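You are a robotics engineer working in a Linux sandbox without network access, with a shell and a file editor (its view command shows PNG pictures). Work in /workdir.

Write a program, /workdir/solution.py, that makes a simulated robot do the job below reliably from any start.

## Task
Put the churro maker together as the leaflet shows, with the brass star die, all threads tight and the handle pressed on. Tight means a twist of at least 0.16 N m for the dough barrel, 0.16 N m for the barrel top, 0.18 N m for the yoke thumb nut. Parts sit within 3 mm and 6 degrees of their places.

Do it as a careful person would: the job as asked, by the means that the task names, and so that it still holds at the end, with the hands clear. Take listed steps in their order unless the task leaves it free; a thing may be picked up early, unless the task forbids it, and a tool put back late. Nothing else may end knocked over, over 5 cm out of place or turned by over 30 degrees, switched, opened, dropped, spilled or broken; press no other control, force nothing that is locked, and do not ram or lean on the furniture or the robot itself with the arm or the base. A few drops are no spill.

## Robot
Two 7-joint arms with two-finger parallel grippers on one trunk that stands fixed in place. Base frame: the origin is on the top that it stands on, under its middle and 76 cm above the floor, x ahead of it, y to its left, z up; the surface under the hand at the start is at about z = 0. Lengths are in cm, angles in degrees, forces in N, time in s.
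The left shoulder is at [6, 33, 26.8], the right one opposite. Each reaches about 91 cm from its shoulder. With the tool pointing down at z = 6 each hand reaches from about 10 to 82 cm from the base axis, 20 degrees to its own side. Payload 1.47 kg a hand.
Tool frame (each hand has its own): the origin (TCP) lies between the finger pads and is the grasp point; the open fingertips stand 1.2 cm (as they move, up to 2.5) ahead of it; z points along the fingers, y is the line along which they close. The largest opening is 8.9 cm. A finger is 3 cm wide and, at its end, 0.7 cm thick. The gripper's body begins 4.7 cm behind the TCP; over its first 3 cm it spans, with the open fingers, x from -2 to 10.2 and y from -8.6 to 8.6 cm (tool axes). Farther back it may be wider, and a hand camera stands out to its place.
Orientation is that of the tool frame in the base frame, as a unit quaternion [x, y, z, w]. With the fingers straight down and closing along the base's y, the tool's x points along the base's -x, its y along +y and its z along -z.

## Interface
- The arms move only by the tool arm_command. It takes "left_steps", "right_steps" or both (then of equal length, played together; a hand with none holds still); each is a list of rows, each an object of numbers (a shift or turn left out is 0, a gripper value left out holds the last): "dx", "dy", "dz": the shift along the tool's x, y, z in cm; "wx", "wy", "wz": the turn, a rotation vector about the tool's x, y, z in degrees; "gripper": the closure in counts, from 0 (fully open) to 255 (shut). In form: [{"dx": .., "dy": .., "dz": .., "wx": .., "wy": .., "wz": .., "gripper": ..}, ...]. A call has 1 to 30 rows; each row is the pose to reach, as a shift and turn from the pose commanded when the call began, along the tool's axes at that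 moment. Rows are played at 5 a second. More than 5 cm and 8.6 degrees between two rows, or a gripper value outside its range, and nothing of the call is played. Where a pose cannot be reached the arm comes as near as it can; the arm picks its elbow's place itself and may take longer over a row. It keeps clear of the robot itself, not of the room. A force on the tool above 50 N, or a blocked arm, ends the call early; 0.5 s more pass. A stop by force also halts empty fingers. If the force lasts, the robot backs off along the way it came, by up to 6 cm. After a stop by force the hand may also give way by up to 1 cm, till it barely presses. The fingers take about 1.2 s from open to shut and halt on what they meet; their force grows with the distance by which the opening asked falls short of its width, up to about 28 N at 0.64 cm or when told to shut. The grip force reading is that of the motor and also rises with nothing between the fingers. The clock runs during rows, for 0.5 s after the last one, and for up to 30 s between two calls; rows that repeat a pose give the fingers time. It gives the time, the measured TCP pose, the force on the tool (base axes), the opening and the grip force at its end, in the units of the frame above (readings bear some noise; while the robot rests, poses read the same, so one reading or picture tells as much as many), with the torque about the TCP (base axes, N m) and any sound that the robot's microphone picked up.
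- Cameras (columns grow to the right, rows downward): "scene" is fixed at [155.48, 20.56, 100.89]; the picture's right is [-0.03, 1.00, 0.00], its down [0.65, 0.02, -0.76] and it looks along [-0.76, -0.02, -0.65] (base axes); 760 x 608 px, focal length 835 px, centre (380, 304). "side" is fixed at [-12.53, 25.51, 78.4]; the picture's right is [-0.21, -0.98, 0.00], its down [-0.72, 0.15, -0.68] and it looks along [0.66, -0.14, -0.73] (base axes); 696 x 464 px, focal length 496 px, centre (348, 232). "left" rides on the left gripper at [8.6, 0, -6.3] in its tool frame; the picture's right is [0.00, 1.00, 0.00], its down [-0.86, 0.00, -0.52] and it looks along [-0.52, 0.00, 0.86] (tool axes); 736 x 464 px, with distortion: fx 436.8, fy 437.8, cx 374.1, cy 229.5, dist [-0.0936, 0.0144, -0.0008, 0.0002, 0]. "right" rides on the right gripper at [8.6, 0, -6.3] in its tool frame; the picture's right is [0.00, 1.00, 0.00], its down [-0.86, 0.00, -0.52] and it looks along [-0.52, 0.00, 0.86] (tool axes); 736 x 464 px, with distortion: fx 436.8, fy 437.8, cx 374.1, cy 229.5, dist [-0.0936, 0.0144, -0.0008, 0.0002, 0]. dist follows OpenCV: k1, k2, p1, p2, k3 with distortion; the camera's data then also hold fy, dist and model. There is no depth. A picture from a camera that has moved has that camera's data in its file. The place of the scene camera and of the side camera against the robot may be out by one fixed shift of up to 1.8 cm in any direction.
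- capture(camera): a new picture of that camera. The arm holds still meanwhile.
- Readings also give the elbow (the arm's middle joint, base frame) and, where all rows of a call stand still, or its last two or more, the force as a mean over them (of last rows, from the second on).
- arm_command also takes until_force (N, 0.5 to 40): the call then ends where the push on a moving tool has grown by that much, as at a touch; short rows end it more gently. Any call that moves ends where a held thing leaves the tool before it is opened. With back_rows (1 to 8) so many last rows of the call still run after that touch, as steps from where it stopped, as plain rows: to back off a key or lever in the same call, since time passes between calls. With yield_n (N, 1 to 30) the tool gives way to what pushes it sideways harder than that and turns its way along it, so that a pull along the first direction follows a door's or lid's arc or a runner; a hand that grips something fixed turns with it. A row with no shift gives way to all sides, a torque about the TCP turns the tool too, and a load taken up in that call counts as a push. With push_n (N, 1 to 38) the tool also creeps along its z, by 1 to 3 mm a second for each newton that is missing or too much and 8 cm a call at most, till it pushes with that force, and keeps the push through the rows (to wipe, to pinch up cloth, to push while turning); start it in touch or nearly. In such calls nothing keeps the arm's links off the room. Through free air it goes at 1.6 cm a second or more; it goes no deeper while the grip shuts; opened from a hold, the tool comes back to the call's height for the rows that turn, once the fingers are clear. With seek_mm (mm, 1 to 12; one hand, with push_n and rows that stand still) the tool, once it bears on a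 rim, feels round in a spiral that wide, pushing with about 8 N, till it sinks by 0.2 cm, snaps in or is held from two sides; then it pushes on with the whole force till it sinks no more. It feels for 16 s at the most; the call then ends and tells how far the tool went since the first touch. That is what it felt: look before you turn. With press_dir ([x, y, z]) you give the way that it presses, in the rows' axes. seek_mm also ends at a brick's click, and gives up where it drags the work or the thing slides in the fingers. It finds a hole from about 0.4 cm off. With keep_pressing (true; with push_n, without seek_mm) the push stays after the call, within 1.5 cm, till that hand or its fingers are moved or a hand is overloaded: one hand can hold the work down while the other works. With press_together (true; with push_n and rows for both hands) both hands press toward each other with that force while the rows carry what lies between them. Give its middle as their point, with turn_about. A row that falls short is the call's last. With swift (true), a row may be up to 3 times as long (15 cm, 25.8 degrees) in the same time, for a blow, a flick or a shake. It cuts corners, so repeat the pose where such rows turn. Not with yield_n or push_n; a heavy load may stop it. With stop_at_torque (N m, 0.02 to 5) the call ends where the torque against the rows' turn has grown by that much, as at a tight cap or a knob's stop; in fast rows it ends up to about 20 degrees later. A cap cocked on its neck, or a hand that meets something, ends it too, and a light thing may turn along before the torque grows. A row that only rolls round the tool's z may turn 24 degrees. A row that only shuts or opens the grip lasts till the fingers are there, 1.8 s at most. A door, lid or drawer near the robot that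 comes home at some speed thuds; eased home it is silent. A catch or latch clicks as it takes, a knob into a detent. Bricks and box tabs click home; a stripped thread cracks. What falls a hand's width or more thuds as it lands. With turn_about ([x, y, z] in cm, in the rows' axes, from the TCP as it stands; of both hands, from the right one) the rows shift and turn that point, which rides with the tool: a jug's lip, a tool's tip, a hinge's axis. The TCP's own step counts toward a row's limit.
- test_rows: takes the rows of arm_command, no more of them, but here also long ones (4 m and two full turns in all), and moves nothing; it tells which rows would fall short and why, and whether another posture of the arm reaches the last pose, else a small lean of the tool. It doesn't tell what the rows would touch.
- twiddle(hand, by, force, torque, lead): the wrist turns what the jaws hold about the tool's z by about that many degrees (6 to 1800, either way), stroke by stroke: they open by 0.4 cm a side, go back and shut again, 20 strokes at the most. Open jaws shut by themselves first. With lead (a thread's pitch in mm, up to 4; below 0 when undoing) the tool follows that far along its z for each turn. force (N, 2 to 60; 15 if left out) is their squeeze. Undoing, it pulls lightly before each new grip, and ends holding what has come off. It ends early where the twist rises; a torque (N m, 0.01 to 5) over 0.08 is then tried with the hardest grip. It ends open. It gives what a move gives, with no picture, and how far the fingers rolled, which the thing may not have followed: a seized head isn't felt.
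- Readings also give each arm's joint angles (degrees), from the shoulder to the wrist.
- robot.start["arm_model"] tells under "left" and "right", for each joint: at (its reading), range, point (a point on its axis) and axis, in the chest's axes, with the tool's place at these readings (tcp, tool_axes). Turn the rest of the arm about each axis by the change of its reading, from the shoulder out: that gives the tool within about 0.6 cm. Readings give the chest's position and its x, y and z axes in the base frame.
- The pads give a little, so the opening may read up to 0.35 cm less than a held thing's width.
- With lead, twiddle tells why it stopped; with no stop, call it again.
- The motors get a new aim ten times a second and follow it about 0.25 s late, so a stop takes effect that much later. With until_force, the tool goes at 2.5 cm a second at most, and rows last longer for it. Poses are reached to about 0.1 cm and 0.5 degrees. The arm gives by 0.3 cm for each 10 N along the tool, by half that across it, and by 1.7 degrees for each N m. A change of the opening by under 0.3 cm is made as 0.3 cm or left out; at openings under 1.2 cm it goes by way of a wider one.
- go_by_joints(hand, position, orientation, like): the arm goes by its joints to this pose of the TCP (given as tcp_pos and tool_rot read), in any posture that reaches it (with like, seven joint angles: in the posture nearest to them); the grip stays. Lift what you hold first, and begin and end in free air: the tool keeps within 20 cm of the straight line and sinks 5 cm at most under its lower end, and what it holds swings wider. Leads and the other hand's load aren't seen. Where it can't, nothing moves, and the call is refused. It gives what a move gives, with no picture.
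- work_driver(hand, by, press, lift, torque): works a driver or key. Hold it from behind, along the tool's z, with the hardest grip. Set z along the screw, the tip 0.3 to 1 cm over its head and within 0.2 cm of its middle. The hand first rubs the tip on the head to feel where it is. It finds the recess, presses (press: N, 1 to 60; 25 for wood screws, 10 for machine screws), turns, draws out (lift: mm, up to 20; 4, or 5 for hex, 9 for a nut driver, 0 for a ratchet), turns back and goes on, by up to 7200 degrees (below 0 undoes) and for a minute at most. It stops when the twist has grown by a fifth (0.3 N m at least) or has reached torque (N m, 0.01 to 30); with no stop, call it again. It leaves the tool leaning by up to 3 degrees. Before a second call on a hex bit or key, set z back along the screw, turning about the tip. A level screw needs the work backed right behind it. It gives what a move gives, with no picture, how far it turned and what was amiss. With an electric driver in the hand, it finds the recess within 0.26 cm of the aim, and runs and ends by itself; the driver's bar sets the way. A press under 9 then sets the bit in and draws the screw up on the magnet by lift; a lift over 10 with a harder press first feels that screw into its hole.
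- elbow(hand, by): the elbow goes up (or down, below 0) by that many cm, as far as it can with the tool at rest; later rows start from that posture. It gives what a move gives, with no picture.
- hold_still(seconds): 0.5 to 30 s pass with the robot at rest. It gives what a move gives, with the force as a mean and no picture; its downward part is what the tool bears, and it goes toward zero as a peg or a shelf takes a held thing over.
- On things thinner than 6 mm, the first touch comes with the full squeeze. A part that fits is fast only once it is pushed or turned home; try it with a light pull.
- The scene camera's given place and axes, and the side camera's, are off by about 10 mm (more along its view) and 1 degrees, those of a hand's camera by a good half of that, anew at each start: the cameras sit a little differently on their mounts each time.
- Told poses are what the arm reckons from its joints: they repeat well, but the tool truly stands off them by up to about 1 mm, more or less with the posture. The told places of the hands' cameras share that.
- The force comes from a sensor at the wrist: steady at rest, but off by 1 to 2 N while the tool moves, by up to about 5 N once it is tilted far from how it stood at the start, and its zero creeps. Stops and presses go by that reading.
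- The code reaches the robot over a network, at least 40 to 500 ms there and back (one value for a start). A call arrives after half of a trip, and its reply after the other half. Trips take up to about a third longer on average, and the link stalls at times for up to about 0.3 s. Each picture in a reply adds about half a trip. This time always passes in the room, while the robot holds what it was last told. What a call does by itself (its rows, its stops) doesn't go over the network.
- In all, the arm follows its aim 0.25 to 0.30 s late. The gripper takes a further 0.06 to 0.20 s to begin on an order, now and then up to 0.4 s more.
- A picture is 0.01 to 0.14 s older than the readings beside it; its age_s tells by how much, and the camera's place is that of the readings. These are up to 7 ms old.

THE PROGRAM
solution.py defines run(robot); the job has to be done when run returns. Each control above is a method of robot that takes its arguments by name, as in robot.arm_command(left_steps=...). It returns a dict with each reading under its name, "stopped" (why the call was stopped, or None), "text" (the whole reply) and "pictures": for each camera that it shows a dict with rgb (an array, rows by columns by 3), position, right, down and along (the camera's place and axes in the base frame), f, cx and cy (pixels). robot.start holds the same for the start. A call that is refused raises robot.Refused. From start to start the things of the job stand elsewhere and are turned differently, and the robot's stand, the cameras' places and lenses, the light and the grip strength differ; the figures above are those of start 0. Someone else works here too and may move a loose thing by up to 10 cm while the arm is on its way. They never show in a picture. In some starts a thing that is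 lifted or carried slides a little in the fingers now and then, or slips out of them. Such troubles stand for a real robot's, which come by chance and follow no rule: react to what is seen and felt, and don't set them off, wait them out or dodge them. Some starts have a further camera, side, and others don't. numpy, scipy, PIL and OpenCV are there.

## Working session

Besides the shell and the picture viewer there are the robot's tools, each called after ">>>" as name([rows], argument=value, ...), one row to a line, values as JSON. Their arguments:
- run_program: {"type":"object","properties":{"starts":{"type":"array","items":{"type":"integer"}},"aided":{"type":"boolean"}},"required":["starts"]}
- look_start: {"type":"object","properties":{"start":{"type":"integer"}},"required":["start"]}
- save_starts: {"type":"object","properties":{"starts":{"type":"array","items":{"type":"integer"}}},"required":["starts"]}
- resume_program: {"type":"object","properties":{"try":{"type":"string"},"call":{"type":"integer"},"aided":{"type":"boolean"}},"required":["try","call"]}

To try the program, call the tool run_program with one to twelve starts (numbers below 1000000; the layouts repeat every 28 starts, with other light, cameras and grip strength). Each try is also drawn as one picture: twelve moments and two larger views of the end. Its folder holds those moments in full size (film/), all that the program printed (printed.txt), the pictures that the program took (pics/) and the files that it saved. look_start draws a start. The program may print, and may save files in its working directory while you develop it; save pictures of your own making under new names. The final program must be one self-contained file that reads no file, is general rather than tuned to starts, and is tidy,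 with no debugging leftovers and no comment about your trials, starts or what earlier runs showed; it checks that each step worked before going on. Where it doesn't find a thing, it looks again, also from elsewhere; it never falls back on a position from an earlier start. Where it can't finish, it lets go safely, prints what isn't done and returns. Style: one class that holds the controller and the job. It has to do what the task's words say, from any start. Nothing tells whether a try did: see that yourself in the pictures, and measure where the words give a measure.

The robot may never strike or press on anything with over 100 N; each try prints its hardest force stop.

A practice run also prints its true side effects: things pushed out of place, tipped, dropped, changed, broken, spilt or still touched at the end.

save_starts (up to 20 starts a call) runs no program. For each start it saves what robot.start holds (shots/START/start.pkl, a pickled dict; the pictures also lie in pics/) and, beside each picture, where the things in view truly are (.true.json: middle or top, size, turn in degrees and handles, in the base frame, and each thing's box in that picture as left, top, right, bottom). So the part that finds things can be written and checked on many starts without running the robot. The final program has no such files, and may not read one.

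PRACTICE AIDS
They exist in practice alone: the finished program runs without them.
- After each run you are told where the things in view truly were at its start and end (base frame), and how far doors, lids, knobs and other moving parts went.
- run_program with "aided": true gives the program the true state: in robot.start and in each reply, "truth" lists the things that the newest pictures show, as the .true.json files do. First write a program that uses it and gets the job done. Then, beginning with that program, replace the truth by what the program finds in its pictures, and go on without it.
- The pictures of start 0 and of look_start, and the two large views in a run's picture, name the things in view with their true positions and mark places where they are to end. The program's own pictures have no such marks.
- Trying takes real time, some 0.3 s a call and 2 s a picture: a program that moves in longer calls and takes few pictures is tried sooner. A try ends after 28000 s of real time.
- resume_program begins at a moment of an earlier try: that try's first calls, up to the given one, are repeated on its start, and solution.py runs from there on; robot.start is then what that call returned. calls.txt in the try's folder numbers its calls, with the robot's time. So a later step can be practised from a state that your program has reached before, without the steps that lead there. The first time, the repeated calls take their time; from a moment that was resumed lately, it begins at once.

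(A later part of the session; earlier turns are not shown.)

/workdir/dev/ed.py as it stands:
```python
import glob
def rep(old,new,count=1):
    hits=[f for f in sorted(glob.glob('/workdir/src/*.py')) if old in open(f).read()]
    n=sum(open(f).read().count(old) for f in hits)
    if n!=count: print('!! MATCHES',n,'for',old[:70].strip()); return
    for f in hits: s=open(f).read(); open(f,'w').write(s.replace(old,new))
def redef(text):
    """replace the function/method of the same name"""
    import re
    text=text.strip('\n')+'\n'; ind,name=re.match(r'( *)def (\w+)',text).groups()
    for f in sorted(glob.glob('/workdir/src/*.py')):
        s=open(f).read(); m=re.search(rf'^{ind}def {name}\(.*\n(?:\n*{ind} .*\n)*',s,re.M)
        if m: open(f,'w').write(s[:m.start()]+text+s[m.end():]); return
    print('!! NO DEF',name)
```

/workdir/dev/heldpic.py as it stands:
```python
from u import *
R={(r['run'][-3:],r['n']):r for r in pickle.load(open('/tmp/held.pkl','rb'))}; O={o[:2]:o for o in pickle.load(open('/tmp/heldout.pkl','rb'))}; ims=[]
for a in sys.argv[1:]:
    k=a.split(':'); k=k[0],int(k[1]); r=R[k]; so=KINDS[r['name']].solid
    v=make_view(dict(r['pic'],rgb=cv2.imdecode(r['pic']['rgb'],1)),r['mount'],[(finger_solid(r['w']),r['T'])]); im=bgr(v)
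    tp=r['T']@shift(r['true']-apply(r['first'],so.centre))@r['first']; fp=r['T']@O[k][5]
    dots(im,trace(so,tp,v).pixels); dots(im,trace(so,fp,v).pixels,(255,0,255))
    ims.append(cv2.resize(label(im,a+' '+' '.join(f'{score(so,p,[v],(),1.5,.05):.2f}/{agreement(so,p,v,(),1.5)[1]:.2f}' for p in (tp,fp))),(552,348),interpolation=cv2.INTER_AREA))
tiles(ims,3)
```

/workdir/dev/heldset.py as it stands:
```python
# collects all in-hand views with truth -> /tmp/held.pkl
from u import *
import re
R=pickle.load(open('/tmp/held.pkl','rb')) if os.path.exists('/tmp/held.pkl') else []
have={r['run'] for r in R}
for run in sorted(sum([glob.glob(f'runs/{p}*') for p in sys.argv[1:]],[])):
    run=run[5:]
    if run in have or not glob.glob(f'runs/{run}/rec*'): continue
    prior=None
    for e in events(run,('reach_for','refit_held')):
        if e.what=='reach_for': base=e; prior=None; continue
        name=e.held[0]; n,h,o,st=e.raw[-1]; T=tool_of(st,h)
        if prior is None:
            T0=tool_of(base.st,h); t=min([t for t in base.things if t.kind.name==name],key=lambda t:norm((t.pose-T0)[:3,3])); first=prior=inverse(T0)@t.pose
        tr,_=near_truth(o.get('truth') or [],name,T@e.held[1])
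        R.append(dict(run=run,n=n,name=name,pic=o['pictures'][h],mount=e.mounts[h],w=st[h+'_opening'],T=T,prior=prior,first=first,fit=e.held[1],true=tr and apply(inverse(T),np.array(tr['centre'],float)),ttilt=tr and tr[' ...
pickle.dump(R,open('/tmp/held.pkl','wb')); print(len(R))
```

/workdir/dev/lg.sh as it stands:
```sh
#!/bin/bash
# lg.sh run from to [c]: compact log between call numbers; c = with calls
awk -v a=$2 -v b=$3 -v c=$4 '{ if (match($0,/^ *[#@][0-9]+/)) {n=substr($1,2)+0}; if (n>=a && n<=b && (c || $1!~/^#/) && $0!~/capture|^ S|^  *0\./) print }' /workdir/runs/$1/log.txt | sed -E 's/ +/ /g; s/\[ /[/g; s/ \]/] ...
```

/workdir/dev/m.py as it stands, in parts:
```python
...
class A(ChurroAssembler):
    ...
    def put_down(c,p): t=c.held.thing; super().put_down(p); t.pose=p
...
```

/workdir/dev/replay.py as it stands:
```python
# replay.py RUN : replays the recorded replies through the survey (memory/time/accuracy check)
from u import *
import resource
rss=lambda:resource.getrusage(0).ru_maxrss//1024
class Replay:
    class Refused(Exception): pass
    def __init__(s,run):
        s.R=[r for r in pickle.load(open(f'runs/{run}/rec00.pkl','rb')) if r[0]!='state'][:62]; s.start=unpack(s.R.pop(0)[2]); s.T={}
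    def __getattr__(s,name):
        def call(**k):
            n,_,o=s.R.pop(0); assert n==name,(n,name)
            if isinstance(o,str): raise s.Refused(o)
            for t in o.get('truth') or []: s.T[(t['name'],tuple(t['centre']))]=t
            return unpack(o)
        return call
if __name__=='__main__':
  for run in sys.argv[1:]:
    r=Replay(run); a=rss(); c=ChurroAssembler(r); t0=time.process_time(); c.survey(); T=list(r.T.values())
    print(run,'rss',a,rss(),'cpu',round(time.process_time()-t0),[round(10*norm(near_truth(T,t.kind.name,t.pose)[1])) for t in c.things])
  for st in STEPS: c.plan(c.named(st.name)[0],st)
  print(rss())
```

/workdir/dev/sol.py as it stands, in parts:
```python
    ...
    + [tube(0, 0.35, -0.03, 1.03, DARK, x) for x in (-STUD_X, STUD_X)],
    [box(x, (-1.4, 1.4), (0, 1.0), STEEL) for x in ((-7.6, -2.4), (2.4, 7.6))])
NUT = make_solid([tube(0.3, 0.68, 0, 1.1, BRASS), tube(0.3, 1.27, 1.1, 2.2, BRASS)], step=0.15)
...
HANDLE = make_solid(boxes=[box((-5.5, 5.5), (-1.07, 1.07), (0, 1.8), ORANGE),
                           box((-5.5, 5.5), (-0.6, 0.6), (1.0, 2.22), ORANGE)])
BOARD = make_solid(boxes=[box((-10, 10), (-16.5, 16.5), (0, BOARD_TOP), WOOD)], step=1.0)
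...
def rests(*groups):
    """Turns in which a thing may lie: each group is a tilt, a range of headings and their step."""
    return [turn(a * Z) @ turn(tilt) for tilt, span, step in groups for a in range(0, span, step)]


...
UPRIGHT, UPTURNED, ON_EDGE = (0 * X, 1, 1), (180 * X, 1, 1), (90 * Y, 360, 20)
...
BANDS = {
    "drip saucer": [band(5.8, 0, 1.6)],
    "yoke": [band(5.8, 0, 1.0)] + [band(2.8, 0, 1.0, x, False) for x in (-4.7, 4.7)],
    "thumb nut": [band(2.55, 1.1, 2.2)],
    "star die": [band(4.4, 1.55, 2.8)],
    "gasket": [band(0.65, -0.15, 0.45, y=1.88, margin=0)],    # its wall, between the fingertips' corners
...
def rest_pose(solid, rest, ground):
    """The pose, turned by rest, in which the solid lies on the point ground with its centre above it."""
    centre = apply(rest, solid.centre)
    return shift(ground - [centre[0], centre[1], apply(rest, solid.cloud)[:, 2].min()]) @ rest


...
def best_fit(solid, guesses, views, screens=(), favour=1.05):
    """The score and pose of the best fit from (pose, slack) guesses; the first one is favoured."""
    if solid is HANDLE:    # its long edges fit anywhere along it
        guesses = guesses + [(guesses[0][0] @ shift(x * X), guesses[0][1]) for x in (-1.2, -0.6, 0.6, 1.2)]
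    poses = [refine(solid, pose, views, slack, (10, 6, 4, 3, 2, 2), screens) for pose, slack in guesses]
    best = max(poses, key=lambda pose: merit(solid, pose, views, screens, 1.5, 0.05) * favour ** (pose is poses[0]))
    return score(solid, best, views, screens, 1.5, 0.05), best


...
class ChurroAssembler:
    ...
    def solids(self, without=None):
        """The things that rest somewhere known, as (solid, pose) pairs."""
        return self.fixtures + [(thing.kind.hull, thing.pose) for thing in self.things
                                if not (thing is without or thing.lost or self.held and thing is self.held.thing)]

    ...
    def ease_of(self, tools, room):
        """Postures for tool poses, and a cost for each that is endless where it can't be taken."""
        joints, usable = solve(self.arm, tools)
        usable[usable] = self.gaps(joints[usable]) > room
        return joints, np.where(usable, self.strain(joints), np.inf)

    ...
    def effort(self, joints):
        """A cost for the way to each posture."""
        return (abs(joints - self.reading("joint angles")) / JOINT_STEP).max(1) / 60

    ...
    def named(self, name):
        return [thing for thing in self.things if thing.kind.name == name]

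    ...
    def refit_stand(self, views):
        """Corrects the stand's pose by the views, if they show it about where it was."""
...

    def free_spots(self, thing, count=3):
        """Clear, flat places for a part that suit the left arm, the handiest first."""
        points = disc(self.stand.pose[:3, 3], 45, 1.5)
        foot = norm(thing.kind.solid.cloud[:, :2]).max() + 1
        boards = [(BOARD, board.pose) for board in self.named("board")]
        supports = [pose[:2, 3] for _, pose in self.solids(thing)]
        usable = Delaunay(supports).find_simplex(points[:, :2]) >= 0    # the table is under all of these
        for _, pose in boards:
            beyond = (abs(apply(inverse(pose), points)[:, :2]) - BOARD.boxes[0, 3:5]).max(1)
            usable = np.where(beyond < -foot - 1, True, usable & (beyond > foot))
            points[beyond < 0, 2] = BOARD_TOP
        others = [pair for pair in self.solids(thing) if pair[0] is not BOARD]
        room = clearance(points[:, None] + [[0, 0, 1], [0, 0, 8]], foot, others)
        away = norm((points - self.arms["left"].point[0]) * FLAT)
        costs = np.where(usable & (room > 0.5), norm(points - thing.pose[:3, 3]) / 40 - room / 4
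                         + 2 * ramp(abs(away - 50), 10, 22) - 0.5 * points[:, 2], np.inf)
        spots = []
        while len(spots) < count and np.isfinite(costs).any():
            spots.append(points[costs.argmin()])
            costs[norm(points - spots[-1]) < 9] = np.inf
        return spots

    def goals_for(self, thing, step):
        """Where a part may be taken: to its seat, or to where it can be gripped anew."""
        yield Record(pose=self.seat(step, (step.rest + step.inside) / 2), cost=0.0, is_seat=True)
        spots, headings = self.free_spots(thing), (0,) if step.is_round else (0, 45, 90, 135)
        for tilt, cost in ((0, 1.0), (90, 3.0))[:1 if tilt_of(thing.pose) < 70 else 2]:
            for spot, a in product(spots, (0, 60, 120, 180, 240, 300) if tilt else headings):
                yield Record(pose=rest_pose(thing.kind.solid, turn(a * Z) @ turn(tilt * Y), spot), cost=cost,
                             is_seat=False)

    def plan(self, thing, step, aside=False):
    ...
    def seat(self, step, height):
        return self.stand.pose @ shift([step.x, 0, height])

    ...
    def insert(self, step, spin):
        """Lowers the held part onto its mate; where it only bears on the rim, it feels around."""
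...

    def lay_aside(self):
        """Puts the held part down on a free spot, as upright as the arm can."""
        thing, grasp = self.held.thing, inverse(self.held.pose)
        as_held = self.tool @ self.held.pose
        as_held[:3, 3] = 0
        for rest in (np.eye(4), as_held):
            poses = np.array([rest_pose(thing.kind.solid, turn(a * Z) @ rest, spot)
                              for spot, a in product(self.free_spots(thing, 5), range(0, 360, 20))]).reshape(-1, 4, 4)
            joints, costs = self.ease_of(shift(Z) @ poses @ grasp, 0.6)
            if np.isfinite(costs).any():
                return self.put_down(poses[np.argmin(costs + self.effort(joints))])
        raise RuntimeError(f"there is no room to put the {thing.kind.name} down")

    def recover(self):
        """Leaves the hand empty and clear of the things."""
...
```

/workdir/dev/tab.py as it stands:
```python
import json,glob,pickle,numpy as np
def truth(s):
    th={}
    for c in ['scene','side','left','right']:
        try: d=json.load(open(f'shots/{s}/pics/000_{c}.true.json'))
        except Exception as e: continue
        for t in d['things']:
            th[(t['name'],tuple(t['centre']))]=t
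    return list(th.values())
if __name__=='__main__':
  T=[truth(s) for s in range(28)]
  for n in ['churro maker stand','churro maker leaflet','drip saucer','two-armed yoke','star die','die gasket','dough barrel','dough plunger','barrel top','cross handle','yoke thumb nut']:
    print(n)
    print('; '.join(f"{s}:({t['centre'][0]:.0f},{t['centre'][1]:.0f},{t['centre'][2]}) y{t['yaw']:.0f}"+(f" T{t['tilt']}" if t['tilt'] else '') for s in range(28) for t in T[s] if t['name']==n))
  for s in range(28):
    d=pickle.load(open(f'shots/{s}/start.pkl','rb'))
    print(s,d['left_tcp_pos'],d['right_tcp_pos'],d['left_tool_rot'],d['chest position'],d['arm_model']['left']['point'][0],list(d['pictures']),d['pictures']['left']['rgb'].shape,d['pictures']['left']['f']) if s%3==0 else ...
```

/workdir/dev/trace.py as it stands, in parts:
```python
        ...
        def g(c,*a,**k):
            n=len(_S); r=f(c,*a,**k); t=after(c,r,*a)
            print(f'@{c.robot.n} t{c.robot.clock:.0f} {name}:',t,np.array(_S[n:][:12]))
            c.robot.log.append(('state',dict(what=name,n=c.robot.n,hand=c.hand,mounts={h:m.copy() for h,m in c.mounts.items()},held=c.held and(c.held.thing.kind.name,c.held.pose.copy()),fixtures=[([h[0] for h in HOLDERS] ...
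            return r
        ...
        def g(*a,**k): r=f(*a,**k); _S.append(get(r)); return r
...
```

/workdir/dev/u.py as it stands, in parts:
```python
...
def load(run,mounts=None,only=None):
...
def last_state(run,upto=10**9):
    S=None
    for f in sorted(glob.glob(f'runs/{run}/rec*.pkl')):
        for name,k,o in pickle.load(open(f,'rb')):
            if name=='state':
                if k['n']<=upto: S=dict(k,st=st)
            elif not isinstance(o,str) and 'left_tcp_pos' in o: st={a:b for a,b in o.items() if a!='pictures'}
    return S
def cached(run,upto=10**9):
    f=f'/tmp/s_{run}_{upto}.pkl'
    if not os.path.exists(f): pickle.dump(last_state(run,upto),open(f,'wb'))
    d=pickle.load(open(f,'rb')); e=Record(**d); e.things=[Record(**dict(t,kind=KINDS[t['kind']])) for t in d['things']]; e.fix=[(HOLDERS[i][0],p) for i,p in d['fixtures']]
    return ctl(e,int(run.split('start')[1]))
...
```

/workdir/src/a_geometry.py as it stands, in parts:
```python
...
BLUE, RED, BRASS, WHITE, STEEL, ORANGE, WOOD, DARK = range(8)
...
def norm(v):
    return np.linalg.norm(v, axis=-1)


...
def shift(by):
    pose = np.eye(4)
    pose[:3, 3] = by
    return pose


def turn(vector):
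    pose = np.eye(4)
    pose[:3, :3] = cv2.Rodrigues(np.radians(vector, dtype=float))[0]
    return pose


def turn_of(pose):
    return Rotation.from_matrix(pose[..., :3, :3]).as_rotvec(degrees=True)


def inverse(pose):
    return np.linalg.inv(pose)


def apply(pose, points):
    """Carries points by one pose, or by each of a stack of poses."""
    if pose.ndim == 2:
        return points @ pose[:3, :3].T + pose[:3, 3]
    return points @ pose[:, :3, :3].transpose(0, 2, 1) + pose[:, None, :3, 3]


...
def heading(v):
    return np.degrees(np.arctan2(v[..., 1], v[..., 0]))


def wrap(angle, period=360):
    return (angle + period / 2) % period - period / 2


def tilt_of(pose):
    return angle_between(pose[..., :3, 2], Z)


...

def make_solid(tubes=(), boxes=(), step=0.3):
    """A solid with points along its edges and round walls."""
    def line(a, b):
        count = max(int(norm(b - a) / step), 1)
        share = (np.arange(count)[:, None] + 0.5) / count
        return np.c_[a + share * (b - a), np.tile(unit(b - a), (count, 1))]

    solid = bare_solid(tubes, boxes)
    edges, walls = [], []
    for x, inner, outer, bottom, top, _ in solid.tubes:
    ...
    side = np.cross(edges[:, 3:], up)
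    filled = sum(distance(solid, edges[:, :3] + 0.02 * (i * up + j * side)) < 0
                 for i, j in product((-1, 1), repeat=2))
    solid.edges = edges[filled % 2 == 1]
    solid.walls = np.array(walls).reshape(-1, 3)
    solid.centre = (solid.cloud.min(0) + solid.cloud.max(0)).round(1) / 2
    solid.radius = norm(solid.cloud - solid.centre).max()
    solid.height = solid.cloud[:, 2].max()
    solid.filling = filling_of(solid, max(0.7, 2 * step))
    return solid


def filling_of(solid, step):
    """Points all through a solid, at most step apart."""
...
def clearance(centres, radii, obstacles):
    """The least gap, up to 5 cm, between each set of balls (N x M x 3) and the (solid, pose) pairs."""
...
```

View /workdir/v/a.png

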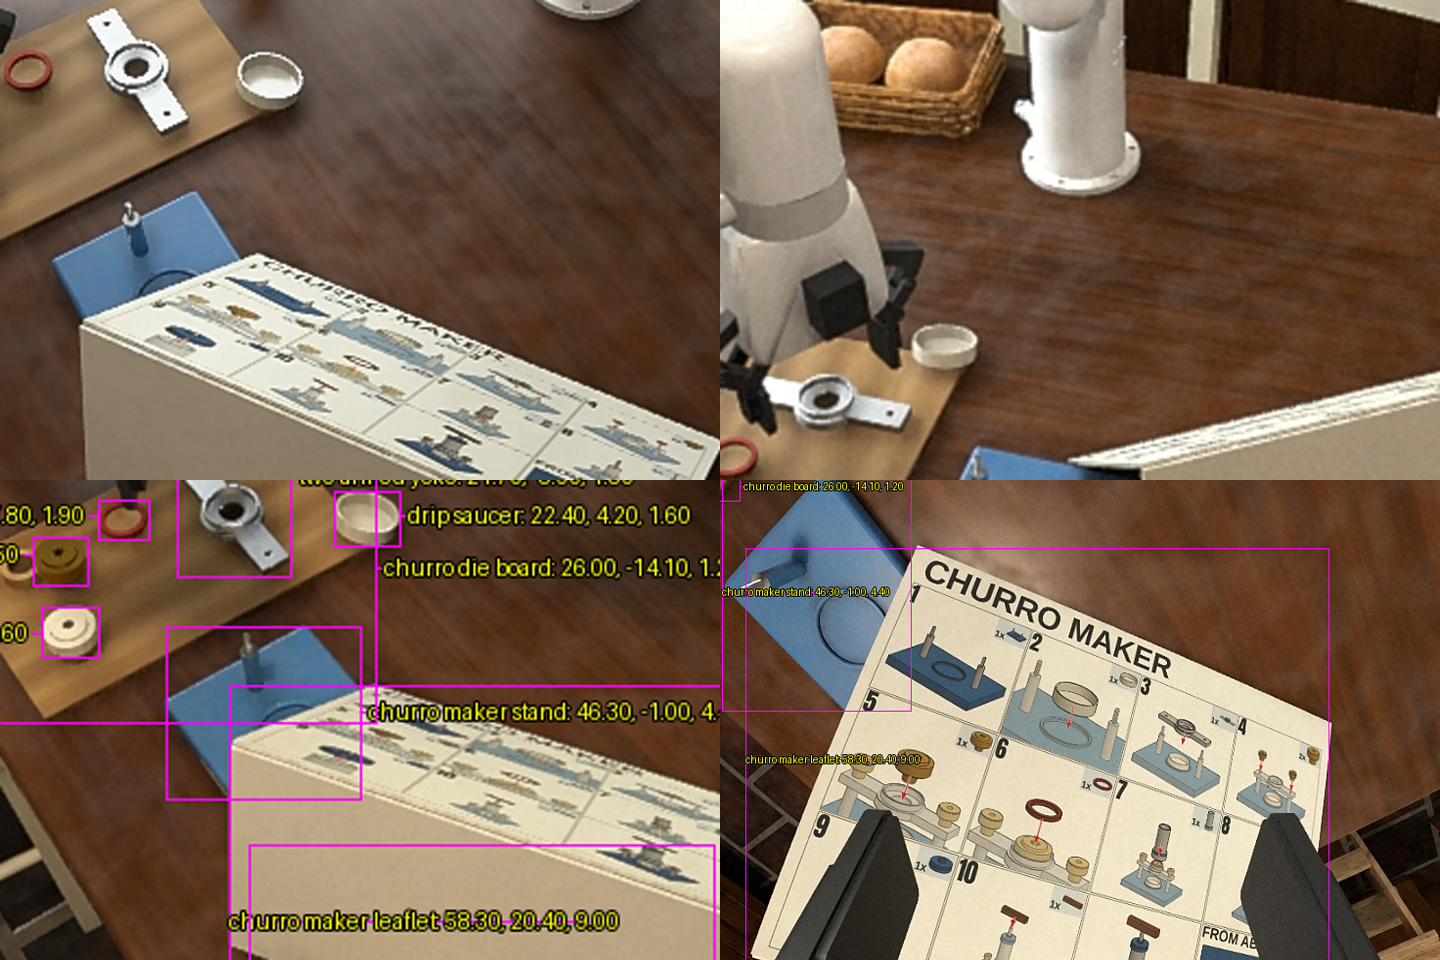

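```bash
cd /workdir; dev/lg.sh 020_start127 78 245; dev/lg.sh 020_start127 97 106 c;  dev/lg.sh 020_start127 322 345 c | grep -v go_
```

```text
@78 inspect: =.85 drip saucer rel[-.05 -.07 1.92] err[-.03 .03 .12] [.76 .62 .85 .85 . -1. .51]
@78 plan: left cost1.70 lean15/15 g[.34 .2 2.5] seat
@85 inspect: =.76 yoke err[-.02 -.05 .01] [.57 .77 .76 .74]
@85 plan: left cost1.66 lean15/15 g[.34 .2 2.5] seat
@94 held: [1.05 .02 2.32] ax[-14.55 .11] yoke tilt.1 rel[-.07 -.02 9.5] err[-.08 -.06 .] [.37]
@96 line_up: seat[46.42 28.09] off[. .] [.37 .56]
@98 held: [1.07 .03 2.32] ax[-14.59 .11] yoke tilt.1 rel[.04 -. 9.5] err[-.06 -.08 .1] [.4]
@152 held: [1.14 .02 2.32] ax[-14.65 .12] yoke tilt.3 rel[.03 -.03 9.54] err[-.05 -.01 .04] ttilt1 [.35]
@154 line_up: seat[46.45 28.07] off[. .] [.35 .62]
@156 held: [1.18 . 2.34] ax[-14.66 .19] yoke tilt.1 rel[-. -.05 9.61] err[-.01 -.06 .11] [.35]
@208 insert: False z9.58 [.37 .56 .4 .35 .62 .35]
Trying again: the yoke didn't go onto the stand.
@219 inspect: =.76 yoke rel[-.14 -. 8.76] err[-.06 -.03 .06] [.8 .05 .58 .77 .76 .71 .66]
@219 plan: left cost.36 lean0/0 g[-. -. 2.1] seat
@227 held: [.03 . 2.09] ax[.15 .06] yoke rel[.01 .02 9.53] err[-.01 .01 .03] [.49]
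@229 line_up: seat[46.42 28.09] off[. .] [.49 .62]
@231 held: [-.02 -.03 2.18] ax[.63 .01] yoke tilt.6 rel[.02 .02 9.58] err[. .01 .08] [.6]
@233 insert: True z6.59 [.49 .62 .6]
@242 inspect: =.76 yoke rel[-.06 .03 6.62] err[-.05 -.02 .02] [.79 .04 .07 .58 .75 .76 .7 .65]
@242 plan: left cost.13 lean0/3 g[-. . 3.6] seat
 #97 go_ l p[46.48,28.57,12.02] F[-.3,-.1,-1.9] Tz.01 w5.76/26.7 
@98 held: [1.07 .03 2.32] ax[-14.59 .11] yoke tilt.1 rel[.04 -. 9.5] err[-.06 -.08 .1] [.4]
 #99 arm l p[46.42,28.41,11.99] F[-.2,-.4,-1.6] Tz.02 w5.76/27.3 
 #100 arm l p[46.45,28.52,11.32] F[-.1,-.4,-.7] Tz.0 w5.76/26.8  row 7 : th
 #101 arm l p[46.45,28.5,11.57] F[.0,-.1,-1.7] Tz.02 w5.76/26.8 
 #102 arm l p[46.46,28.64,11.54] F[-.1,-.3,-1.7] Tz.01 w5.76/26.4 
 #103 arm l p[46.43,28.61,11.31] F[-.2,-.3,-.6] Tz.02 w5.76/26.9  row 5 : th
 #104 arm l p[46.43,28.62,11.56] F[-.1,-.2,-1.7] Tz.01 w5.76/27.6 
 #105 arm l p[46.39,28.39,11.51] F[.2,-.3,-1.6] Tz.03 w5.76/27.3 
 #106 arm l p[46.47,28.41,11.29] F[-.2,.1,.1] Tz.0 w5.76/27.0  row 5 : th
 #322 arm l p[43.3,22.78,19.37] F[.2,.1,-1.1] Tz-.01 w8.88/.1 
@328 inspect: =.81 thumb nut err[-.05 -.04 -.01] [.64 .82 .81 .5 .64]
@328 plan: left cost.50 lean15/15 g[-.5 . 3.53] seat
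 #331 arm l p[77.62,41.11,8.78] F[.0,-.2,-.6] Tz.01 w3.68/.0 
 #332 arm l p[78.69,41.08,4.43] F[-.1,-.1,-1.1] Tz.02 w3.68/.1 
 #333 arm l p[78.69,41.08,4.43] F[-.2,-.2,-1.1] Tz.02 w1.48/.1 
Trying again: the fingers didn't get the thumb nut.
 #334 arm l p[78.69,41.08,4.42] F[-.2,-.2,-1.3] Tz.02 w3.68/.1 
 #335 arm l p[77.3,41.11,9.77] F[.0,.0,-1.1] Tz.01 w3.68/.1 
@335 plan: left cost.84 lean15/15 g[-.37 . 3.04] seat
 #336 arm l p[77.29,41.07,9.74] F[-.3,-.1,-1.0] Tz.01 w8.88/.0 
@342 inspect: =.74 thumb nut err[-.05 .05 .02] [.59 .74 .74 .53 .65]
@342 plan: left cost.37 lean0/0 g[. . 3.6] seat
 #345 arm l p[74.33,39.93,9.01] F[.0,.0,-1.0] Tz.0 w3.72/.1 
```

```bash
cd /workdir; dev/lg.sh 020_start127 207 213 c; python3 dev/heldpic.py 127:98 127:156 127:231; cat > /tmp/a.py <<'E'
import sys; sys.path.insert(0,'/workdir/dev')
from u import *
import traceback
R=pickle.load(open('/tmp/held.pkl','rb'))
seen=set()
for r in R:
    if r['name']=='yoke':
        k=(r['run'],r['first'].tobytes())
        n=sum((q['run'],q['first'].tobytes())==k for q in R)
        if k in seen: continue
        seen.add(k); g=inverse(r['first']); print(r['run'][-3:],r['n'],f"n{n} lean{180-tilt_of(g):.0f} ax{abs(wrap(heading(r['first'][:,0]),180)):.0f} x{g[0,3]:.0f} yaw{turn_of(inverse(r['first'])@r['fit'])[2]:.1f}",end='; ')
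S=last_state('020_start127',208); c=cached('020_start127',208); t=c.named('yoke')[0]; c.held=Record(thing=t,grip=BANDS['yoke'][0],pose=S['held'][1],taken=S['held'][1],opening=0)
print(c.free_spots(t,5))
E
python3 /tmp/a.py
```

```text
 #207 arm l p[46.41,28.39,11.52] F[-.1,.0,-2.2] Tz.01 w5.76/26.6 
 #208 arm l p[46.35,28.44,12.14] F[.0,-.1,-2.3] Tz.02 w5.76/26.5 
@208 insert: False z9.58 [.37 .56 .4 .35 .62 .35]
Trying again: the yoke didn't go onto the stand.
 #209 arm l p[46.39,28.42,11.27] F[-.4,.0,-.7] Tz-.02 w5.76/26.3  row 6 : th
 #210 arm l p[46.39,28.42,11.27] F[.1,-.1,-1.1] Tz.02 w7.0/.1 
 #211 arm l p[46.37,26.97,16.66] F[-.1,.1,-.9] Tz.01 w7.0/.0 
 #212 arm l p[46.4,26.99,16.62] F[.1,.4,-.9] Tz.02 w8.88/.0 
 #213 arm l p[46.4,26.99,16.61] F[.2,.3,-1.1] Tz.02 w8.88/.1 
t56 94 n2 lean0 ax15 x-0 yaw0.0; t57 93 n2 lean15 ax16 x0 yaw-0.1; t59 92 n2 lean0 ax30 x0 yaw0.6; t60 90 n5 lean30 ax49 x0 yaw-0.1; t60 228 n2 lean0 ax30 x0 yaw-0.5; t63 92 n2 lean0 ax30 x0 yaw0.3; t65 93 n2 lean0 ax15 x0 yaw0.2; t68 91 n2 lean0 ax0 x5 yaw0.0; t72 103 n2 lean0 ax0 x-5 yaw0.1; t73 92 n2 lean0 ax30 x-0 yaw0.5; t80 92 n2 lean0 ax0 x0 yaw0.3; 100 179 n2 lean15 ax0 x-4 yaw-0.2; 103 116 n2 lean0 ax15 x-0 yaw0.4; 105 173 n5 lean0 ax0 x-5 yaw-0.1; 105 331 n2 lean0 ax0 x-0 yaw-0.1; 106 95 n2 lean0 ax30 x0 yaw-0.0; 109 94 n2 lean0 ax30 x-0 yaw0.2; 110 123 n2 lean0 ax30 x0 yaw1.2; 111 92 n2 lean0 ax15 x-0 yaw-0.2; t84 94 n2 lean0 ax15 x-0 yaw0.1; t88 90 n5 lean30 ax49 x-0 yaw0.9; t88 242 n2 lean0 ax15 x-0 yaw0.3; t96 91 n2 lean15 ax31 x-0 yaw0.7; t97 103 n2 lean15 ax31 x-0 yaw-0.9; 114 93 n2 lean0 ax0 x-0 yaw0.2; 115 92 n2 lean0 ax15 x-0 yaw-0.4; 117 96 n2 lean15 ax31 x0 yaw1.1; 118 107 n1 lean30 ax34 x-0 yaw-0.1; 118 127 n2 lean0 ax30 x-0 yaw0.4; 120 94 n2 lean0 ax30 x-0 yaw0.5; 122 92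 n2 lean0 ax30 x0 yaw-0.1; 123 94 n2 lean0 ax15 x-0 yaw0.4; 126 94 n2 lean0 ax30 x0 yaw-0.3; 127 94 n4 lean15 ax31 x0 yaw-0.4; 127 227 n2 lean0 ax15 x0 yaw-0.2; 130 92 n2 lean15 ax0 x0 yaw-0.0; 132 108 n2 lean0 ax0 x-0 yaw1.1; [array([ 4.45, 16.07,  0.  ])]
```

View /workdir/v/a.png

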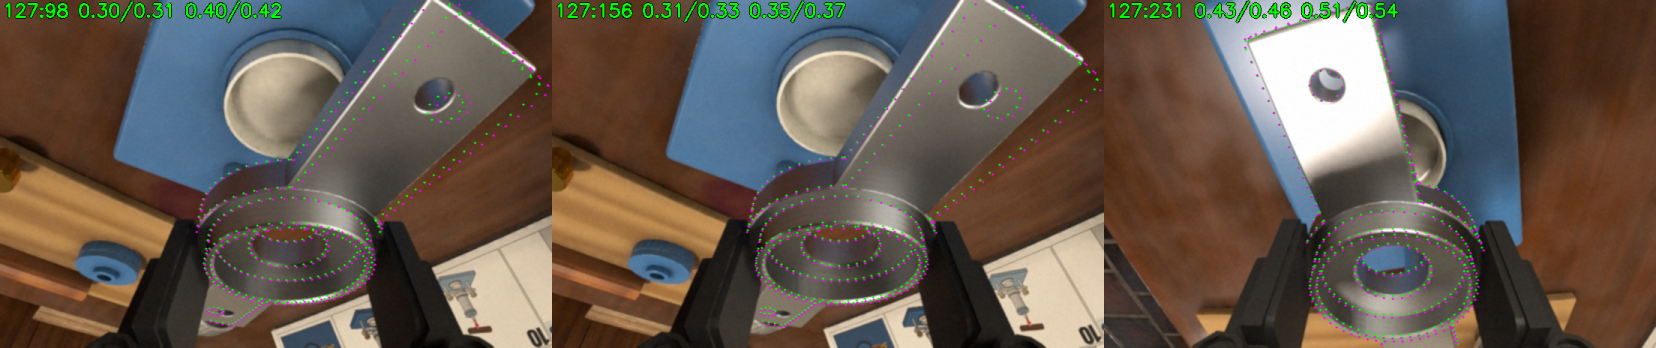

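```bash
cd /workdir; cat > /tmp/e.py <<'E'
import sys; sys.path.insert(0,'/workdir/dev')
from ed import *
rep('''    if solid is HANDLE:    # its long edges fit anywhere along it
        guesses = guesses + [(guesses[0][0] @ shift(x * X), guesses[0][1]) for x in (-1.2, -0.6, 0.6, 1.2)]
''','''    guesses = guesses + [(guesses[0][0] @ nudge, guesses[0][1]) for nudge in solid.nudges]
''')
rep('''def make_solid(tubes=(), boxes=(), step=0.3):
    """A solid with points along its edges and round walls."""''','''def make_solid(tubes=(), boxes=(), step=0.3, nudges=()):
    """A solid with points along its edges and round walls; nudges are moves that most of its edges hide."""''')
rep('''    solid.filling = filling_of(solid, max(0.7, 2 * step))
''','''    solid.filling = filling_of(solid, max(0.7, 2 * step))
    solid.nudges = nudges
''')
rep('''for x in ((-7.6, -2.4), (2.4, 7.6))])''','''for x in ((-7.6, -2.4), (2.4, 7.6))],
    nudges=[turn(a * Z) for a in (-7, -3.5, 3.5, 7)])''')
rep('''(1.0, 2.22), ORANGE)])''','''(1.0, 2.22), ORANGE)],
                    nudges=[shift(x * X) for x in (-1.2, -0.6, 0.6, 1.2)])''')
rep('def free_spots(self, thing, count=3):','def free_spots(self, thing, count):')
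rep('foot = norm(thing.kind.solid.cloud[:, :2]).max() + 1','foot = min(norm(thing.kind.solid.cloud[:, :2]).max() + 1, 5)')
redef('''
    def goals_for(self, thing, step):
        """Where a part may be taken: to its seat, or to where it can be gripped anew."""
        yield Record(pose=self.seat(step, (step.rest + step.inside) / 2), cost=0.0, is_seat=True)
        for pose in self.free_poses(thing, rests(UPRIGHT if step.is_round else (0 * X, 180, 45))):
            yield Record(pose=pose, cost=1.0, is_seat=False)
        for pose in self.free_poses(thing, rests((90 * Y, 360, 60))) if tilt_of(thing.pose) > 70 else ():
            yield Record(pose=pose, cost=3.0, is_seat=False)
''')
rep('''    def goals_for(self, thing, step):''','''    def free_poses(self, thing, turns, count=3):
        """Poses, on so many free spots, in which a part would lie clear of all else."""
        solid, others = thing.kind.solid, self.solids(thing)
        poses = [rest_pose(solid, rest, spot) for spot, rest in product(self.free_spots(thing, count), turns)]
        return [pose for pose in poses if clearance(apply(pose, solid.filling)[None] + Z, 0.8, others)[0] > 0]

    def goals_for(self, thing, step):''')
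redef('''
    def lay_aside(self):
        """Puts the held part down on a free spot, as upright as the arm can, or else where it was taken."""
        thing, grasp = self.held.thing, inverse(self.held.pose)
        as_held = self.tool @ self.held.pose
        as_held[:3, 3] = 0
        for rest in (np.eye(4), as_held):
            poses = np.array(self.free_poses(thing, [turn(a * Z) @ rest for a in range(0, 360, 20)], 5))
            if len(poses):
                joints, costs = self.ease_of(shift(Z) @ poses @ grasp, 0.6)
                if np.isfinite(costs).any():
                    return self.put_down(poses[np.argmin(costs + self.effort(joints))])
        return self.put_down(thing.pose)
''')
E
python3 /tmp/e.py; python3 dev/heldtest.py | tail -1; python3 - <<'E'
import sys; sys.path.insert(0,'/workdir/dev')
from u import *
R={(r['run'][-3:],r['n']):r for r in pickle.load(open('/tmp/held.pkl','rb'))}
for o in pickle.load(open('/tmp/heldout.pkl','rb')):
    if o[2]=='yoke':
        d=turn_of(inverse(R[o[:2]]['fit'])@o[5])
        if abs(d[2])>.7: print(o[:2],d,end='; ')
E
(python3 dev/m.py 29 31 32 37 40 > /tmp/m1.txt 2>&1 &  python3 dev/m.py 44 45 49 50 55 > /tmp/m2.txt 2>&1; wait); cat /tmp/m1.txt /tmp/m2.txt | sed -E 's/ \| [a-z ]+:[lr][012]\.[0-9] [0-9\/]+( |$)/ /g; s/ \| [a-z ]+:[lr][012]\.[0-9] [0-9\/]+( |$)/ /g;s/ \| [a-z ]+:[lr][012]\.[0-9] [0-9\/]+( |$)/ /g' | cut -c1-300
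```

```text
663 median [0.052, 0.034, 0.07] mean [0.069, 0.042, 0.103] 47 s
('t60', 148) [1.34 1.56 3.2 ]; ('t60', 152) [0.94 1.64 2.72]; ('t88', 152) [-0.56 -0.42  0.8 ]; ('126', 94) [ 0.01 -0.04  0.74]; ('126', 98) [-0.68 -0.91  2.16]; ('127', 94) [-0.37  0.01  4.34]; ('127', 98) [-0.44 -0.1   4.66]; ('127', 152) [-0.15  0.04  7.01]; ('127', 156) [-0.13  0.16  6.73];    mock: rows out of reach [21.81 26.58  3.52]
   mock: rows out of reach [21.81 26.58  3.52]
29 sim734 cpu45 saucer:l0.2 0/0 | el top:l4.7 45/45* 
   mock: rows out of reach [86.18 22.84  4.11]
   mock: rows out of reach [86.18 22.84  4.11]
31 sim754 cpu52 saucer:l0.2 0/0 | mb nut:l4.9 45/21* | handle:l3.3 30/30* 
32 sim786 cpu60 saucer:l0.4 0/0 | yoke:l3.5 30/30* | barrel:l4.1 45/51* 
37 sim804 cpu96 saucer:l1.5 15/15 | barrel:l4.1 45/49* | lunger:l10.1 105/10* | lunger:l3.9 45/45* 
40 sim708 cpu43 saucer:l0.9 15/15 | gasket:r3.2 15/15 
44 sim892 cpu129 saucer:l0.2 0/0 | yoke:r5.0 30/30* | mb nut:l5.1 30/30* | mb nut:l3.3 15/15 | barrel:l4.2 60/33* | lunger:l15.8 135/35* | lunger:l4.0 60/30* 
45 sim835 cpu102 saucer:l0.2 0/0 | mb nut:l9.6 90/1* | mb nut:l4.5 60/30* | barrel:l9.9 105/11* | barrel:l3.9 45/45* 
49 sim799 cpu84 saucer:l0.2 0/0 | mb nut:l9.6 105/16* | mb nut:l4.4 60/30* | barrel:l4.3 60/34* 
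50 sim828 cpu80 saucer:l0.9 15/15 | ar die:r7.2 60/12* | gasket:r3.2 15/15 | barrel:l4.2 45/49* | handle:l2.4 0/15* 
55 sim793 cpu92 saucer:l0.4 0/0 | barrel:l3.8 45/48* | lunger:l12.0 120/28* | lunger:l3.8 45/45* 
```

```bash
cd /workdir; python3 dev/heldpic.py 126:94 126:98 127:98; dev/lg.sh 020_start126 94 104 c | grep -v go_; for d in runs/019* runs/020*; do awk '/refit_held: .*yoke/{a=substr($1,2)} /insert:/&&a{printf "%d ",substr($1,2)-a; a=0}' $d/log.txt; done
```

```text
@94 held: [-. .09 2.32] ax[.02 -.01] yoke tilt.2 rel[.04 .01 9.53] err[.04 -.11 .03] [.32]
@96 line_up: seat[46.94 23.66] off[. .] [.32 .73]
@98 held: [.01 .03 2.31] ax[-.94 -.2] yoke tilt1.1 rel[.06 .06 9.65] err[.01 -.16 .05] [.34]
 #99 arm l p[46.95,23.73,11.69] F[.4,-.3,-1.1] Tz.01 w5.81/27.3 
 #100 arm l p[46.95,23.71,11.01] F[-.2,-.1,.9] Tz-.02 w5.81/27.3  row 7 : th
 #101 arm l p[46.93,23.61,11.25] F[.3,-.4,-1.1] Tz.01 w5.81/26.9 
 #102 arm l p[46.91,23.73,11.25] F[.2,-.3,-.7] Tz.01 w5.81/26.9 
 #103 arm l p[46.91,23.69,10.99] F[-.3,-.1,.7] Tz.0 w5.81/26.9  row 5 : th
 #104 arm l p[46.93,23.7,11.26] F[-.3,-.2,-.6] Tz.0 w5.81/27.1 
8 56 2 2 2 2 2 2 52 2 2 2 2 2 2 2 2 2 5 15 52 2 5 2 
```

View /workdir/v/a.png

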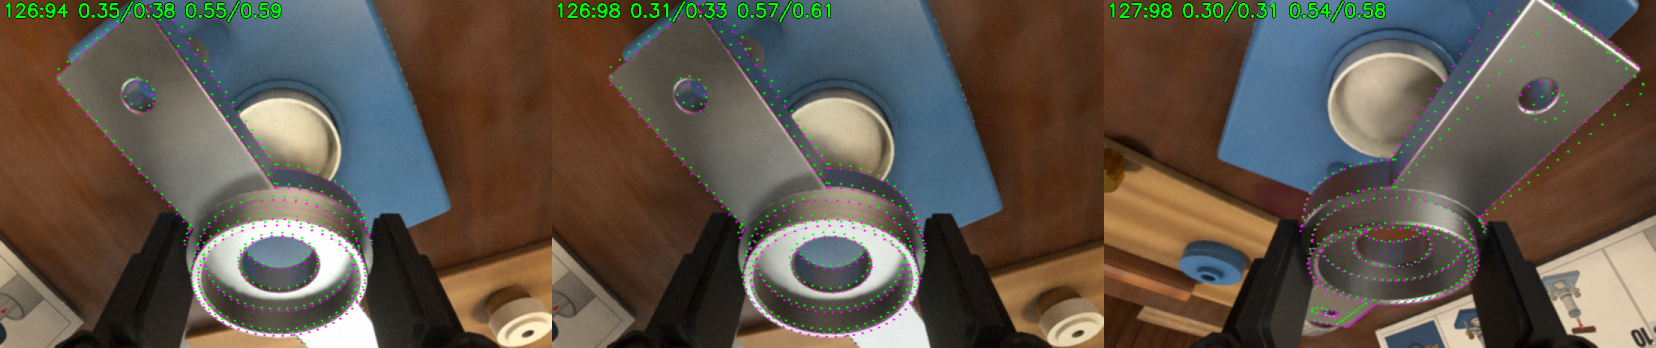

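```bash
cd /workdir
dev/build.sh dev/rec.py dev/trace.py; nohup bash -c 'for i in $(seq 300); do echo $(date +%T) $(free -m | awk "/Mem/{print \$3}") $(ps -eo rss,comm --sort=-rss | sed -n 2,3p); sleep 10; done' > /tmp/mem.txt 2>&1 &
```

```text
1853 solution.py
```

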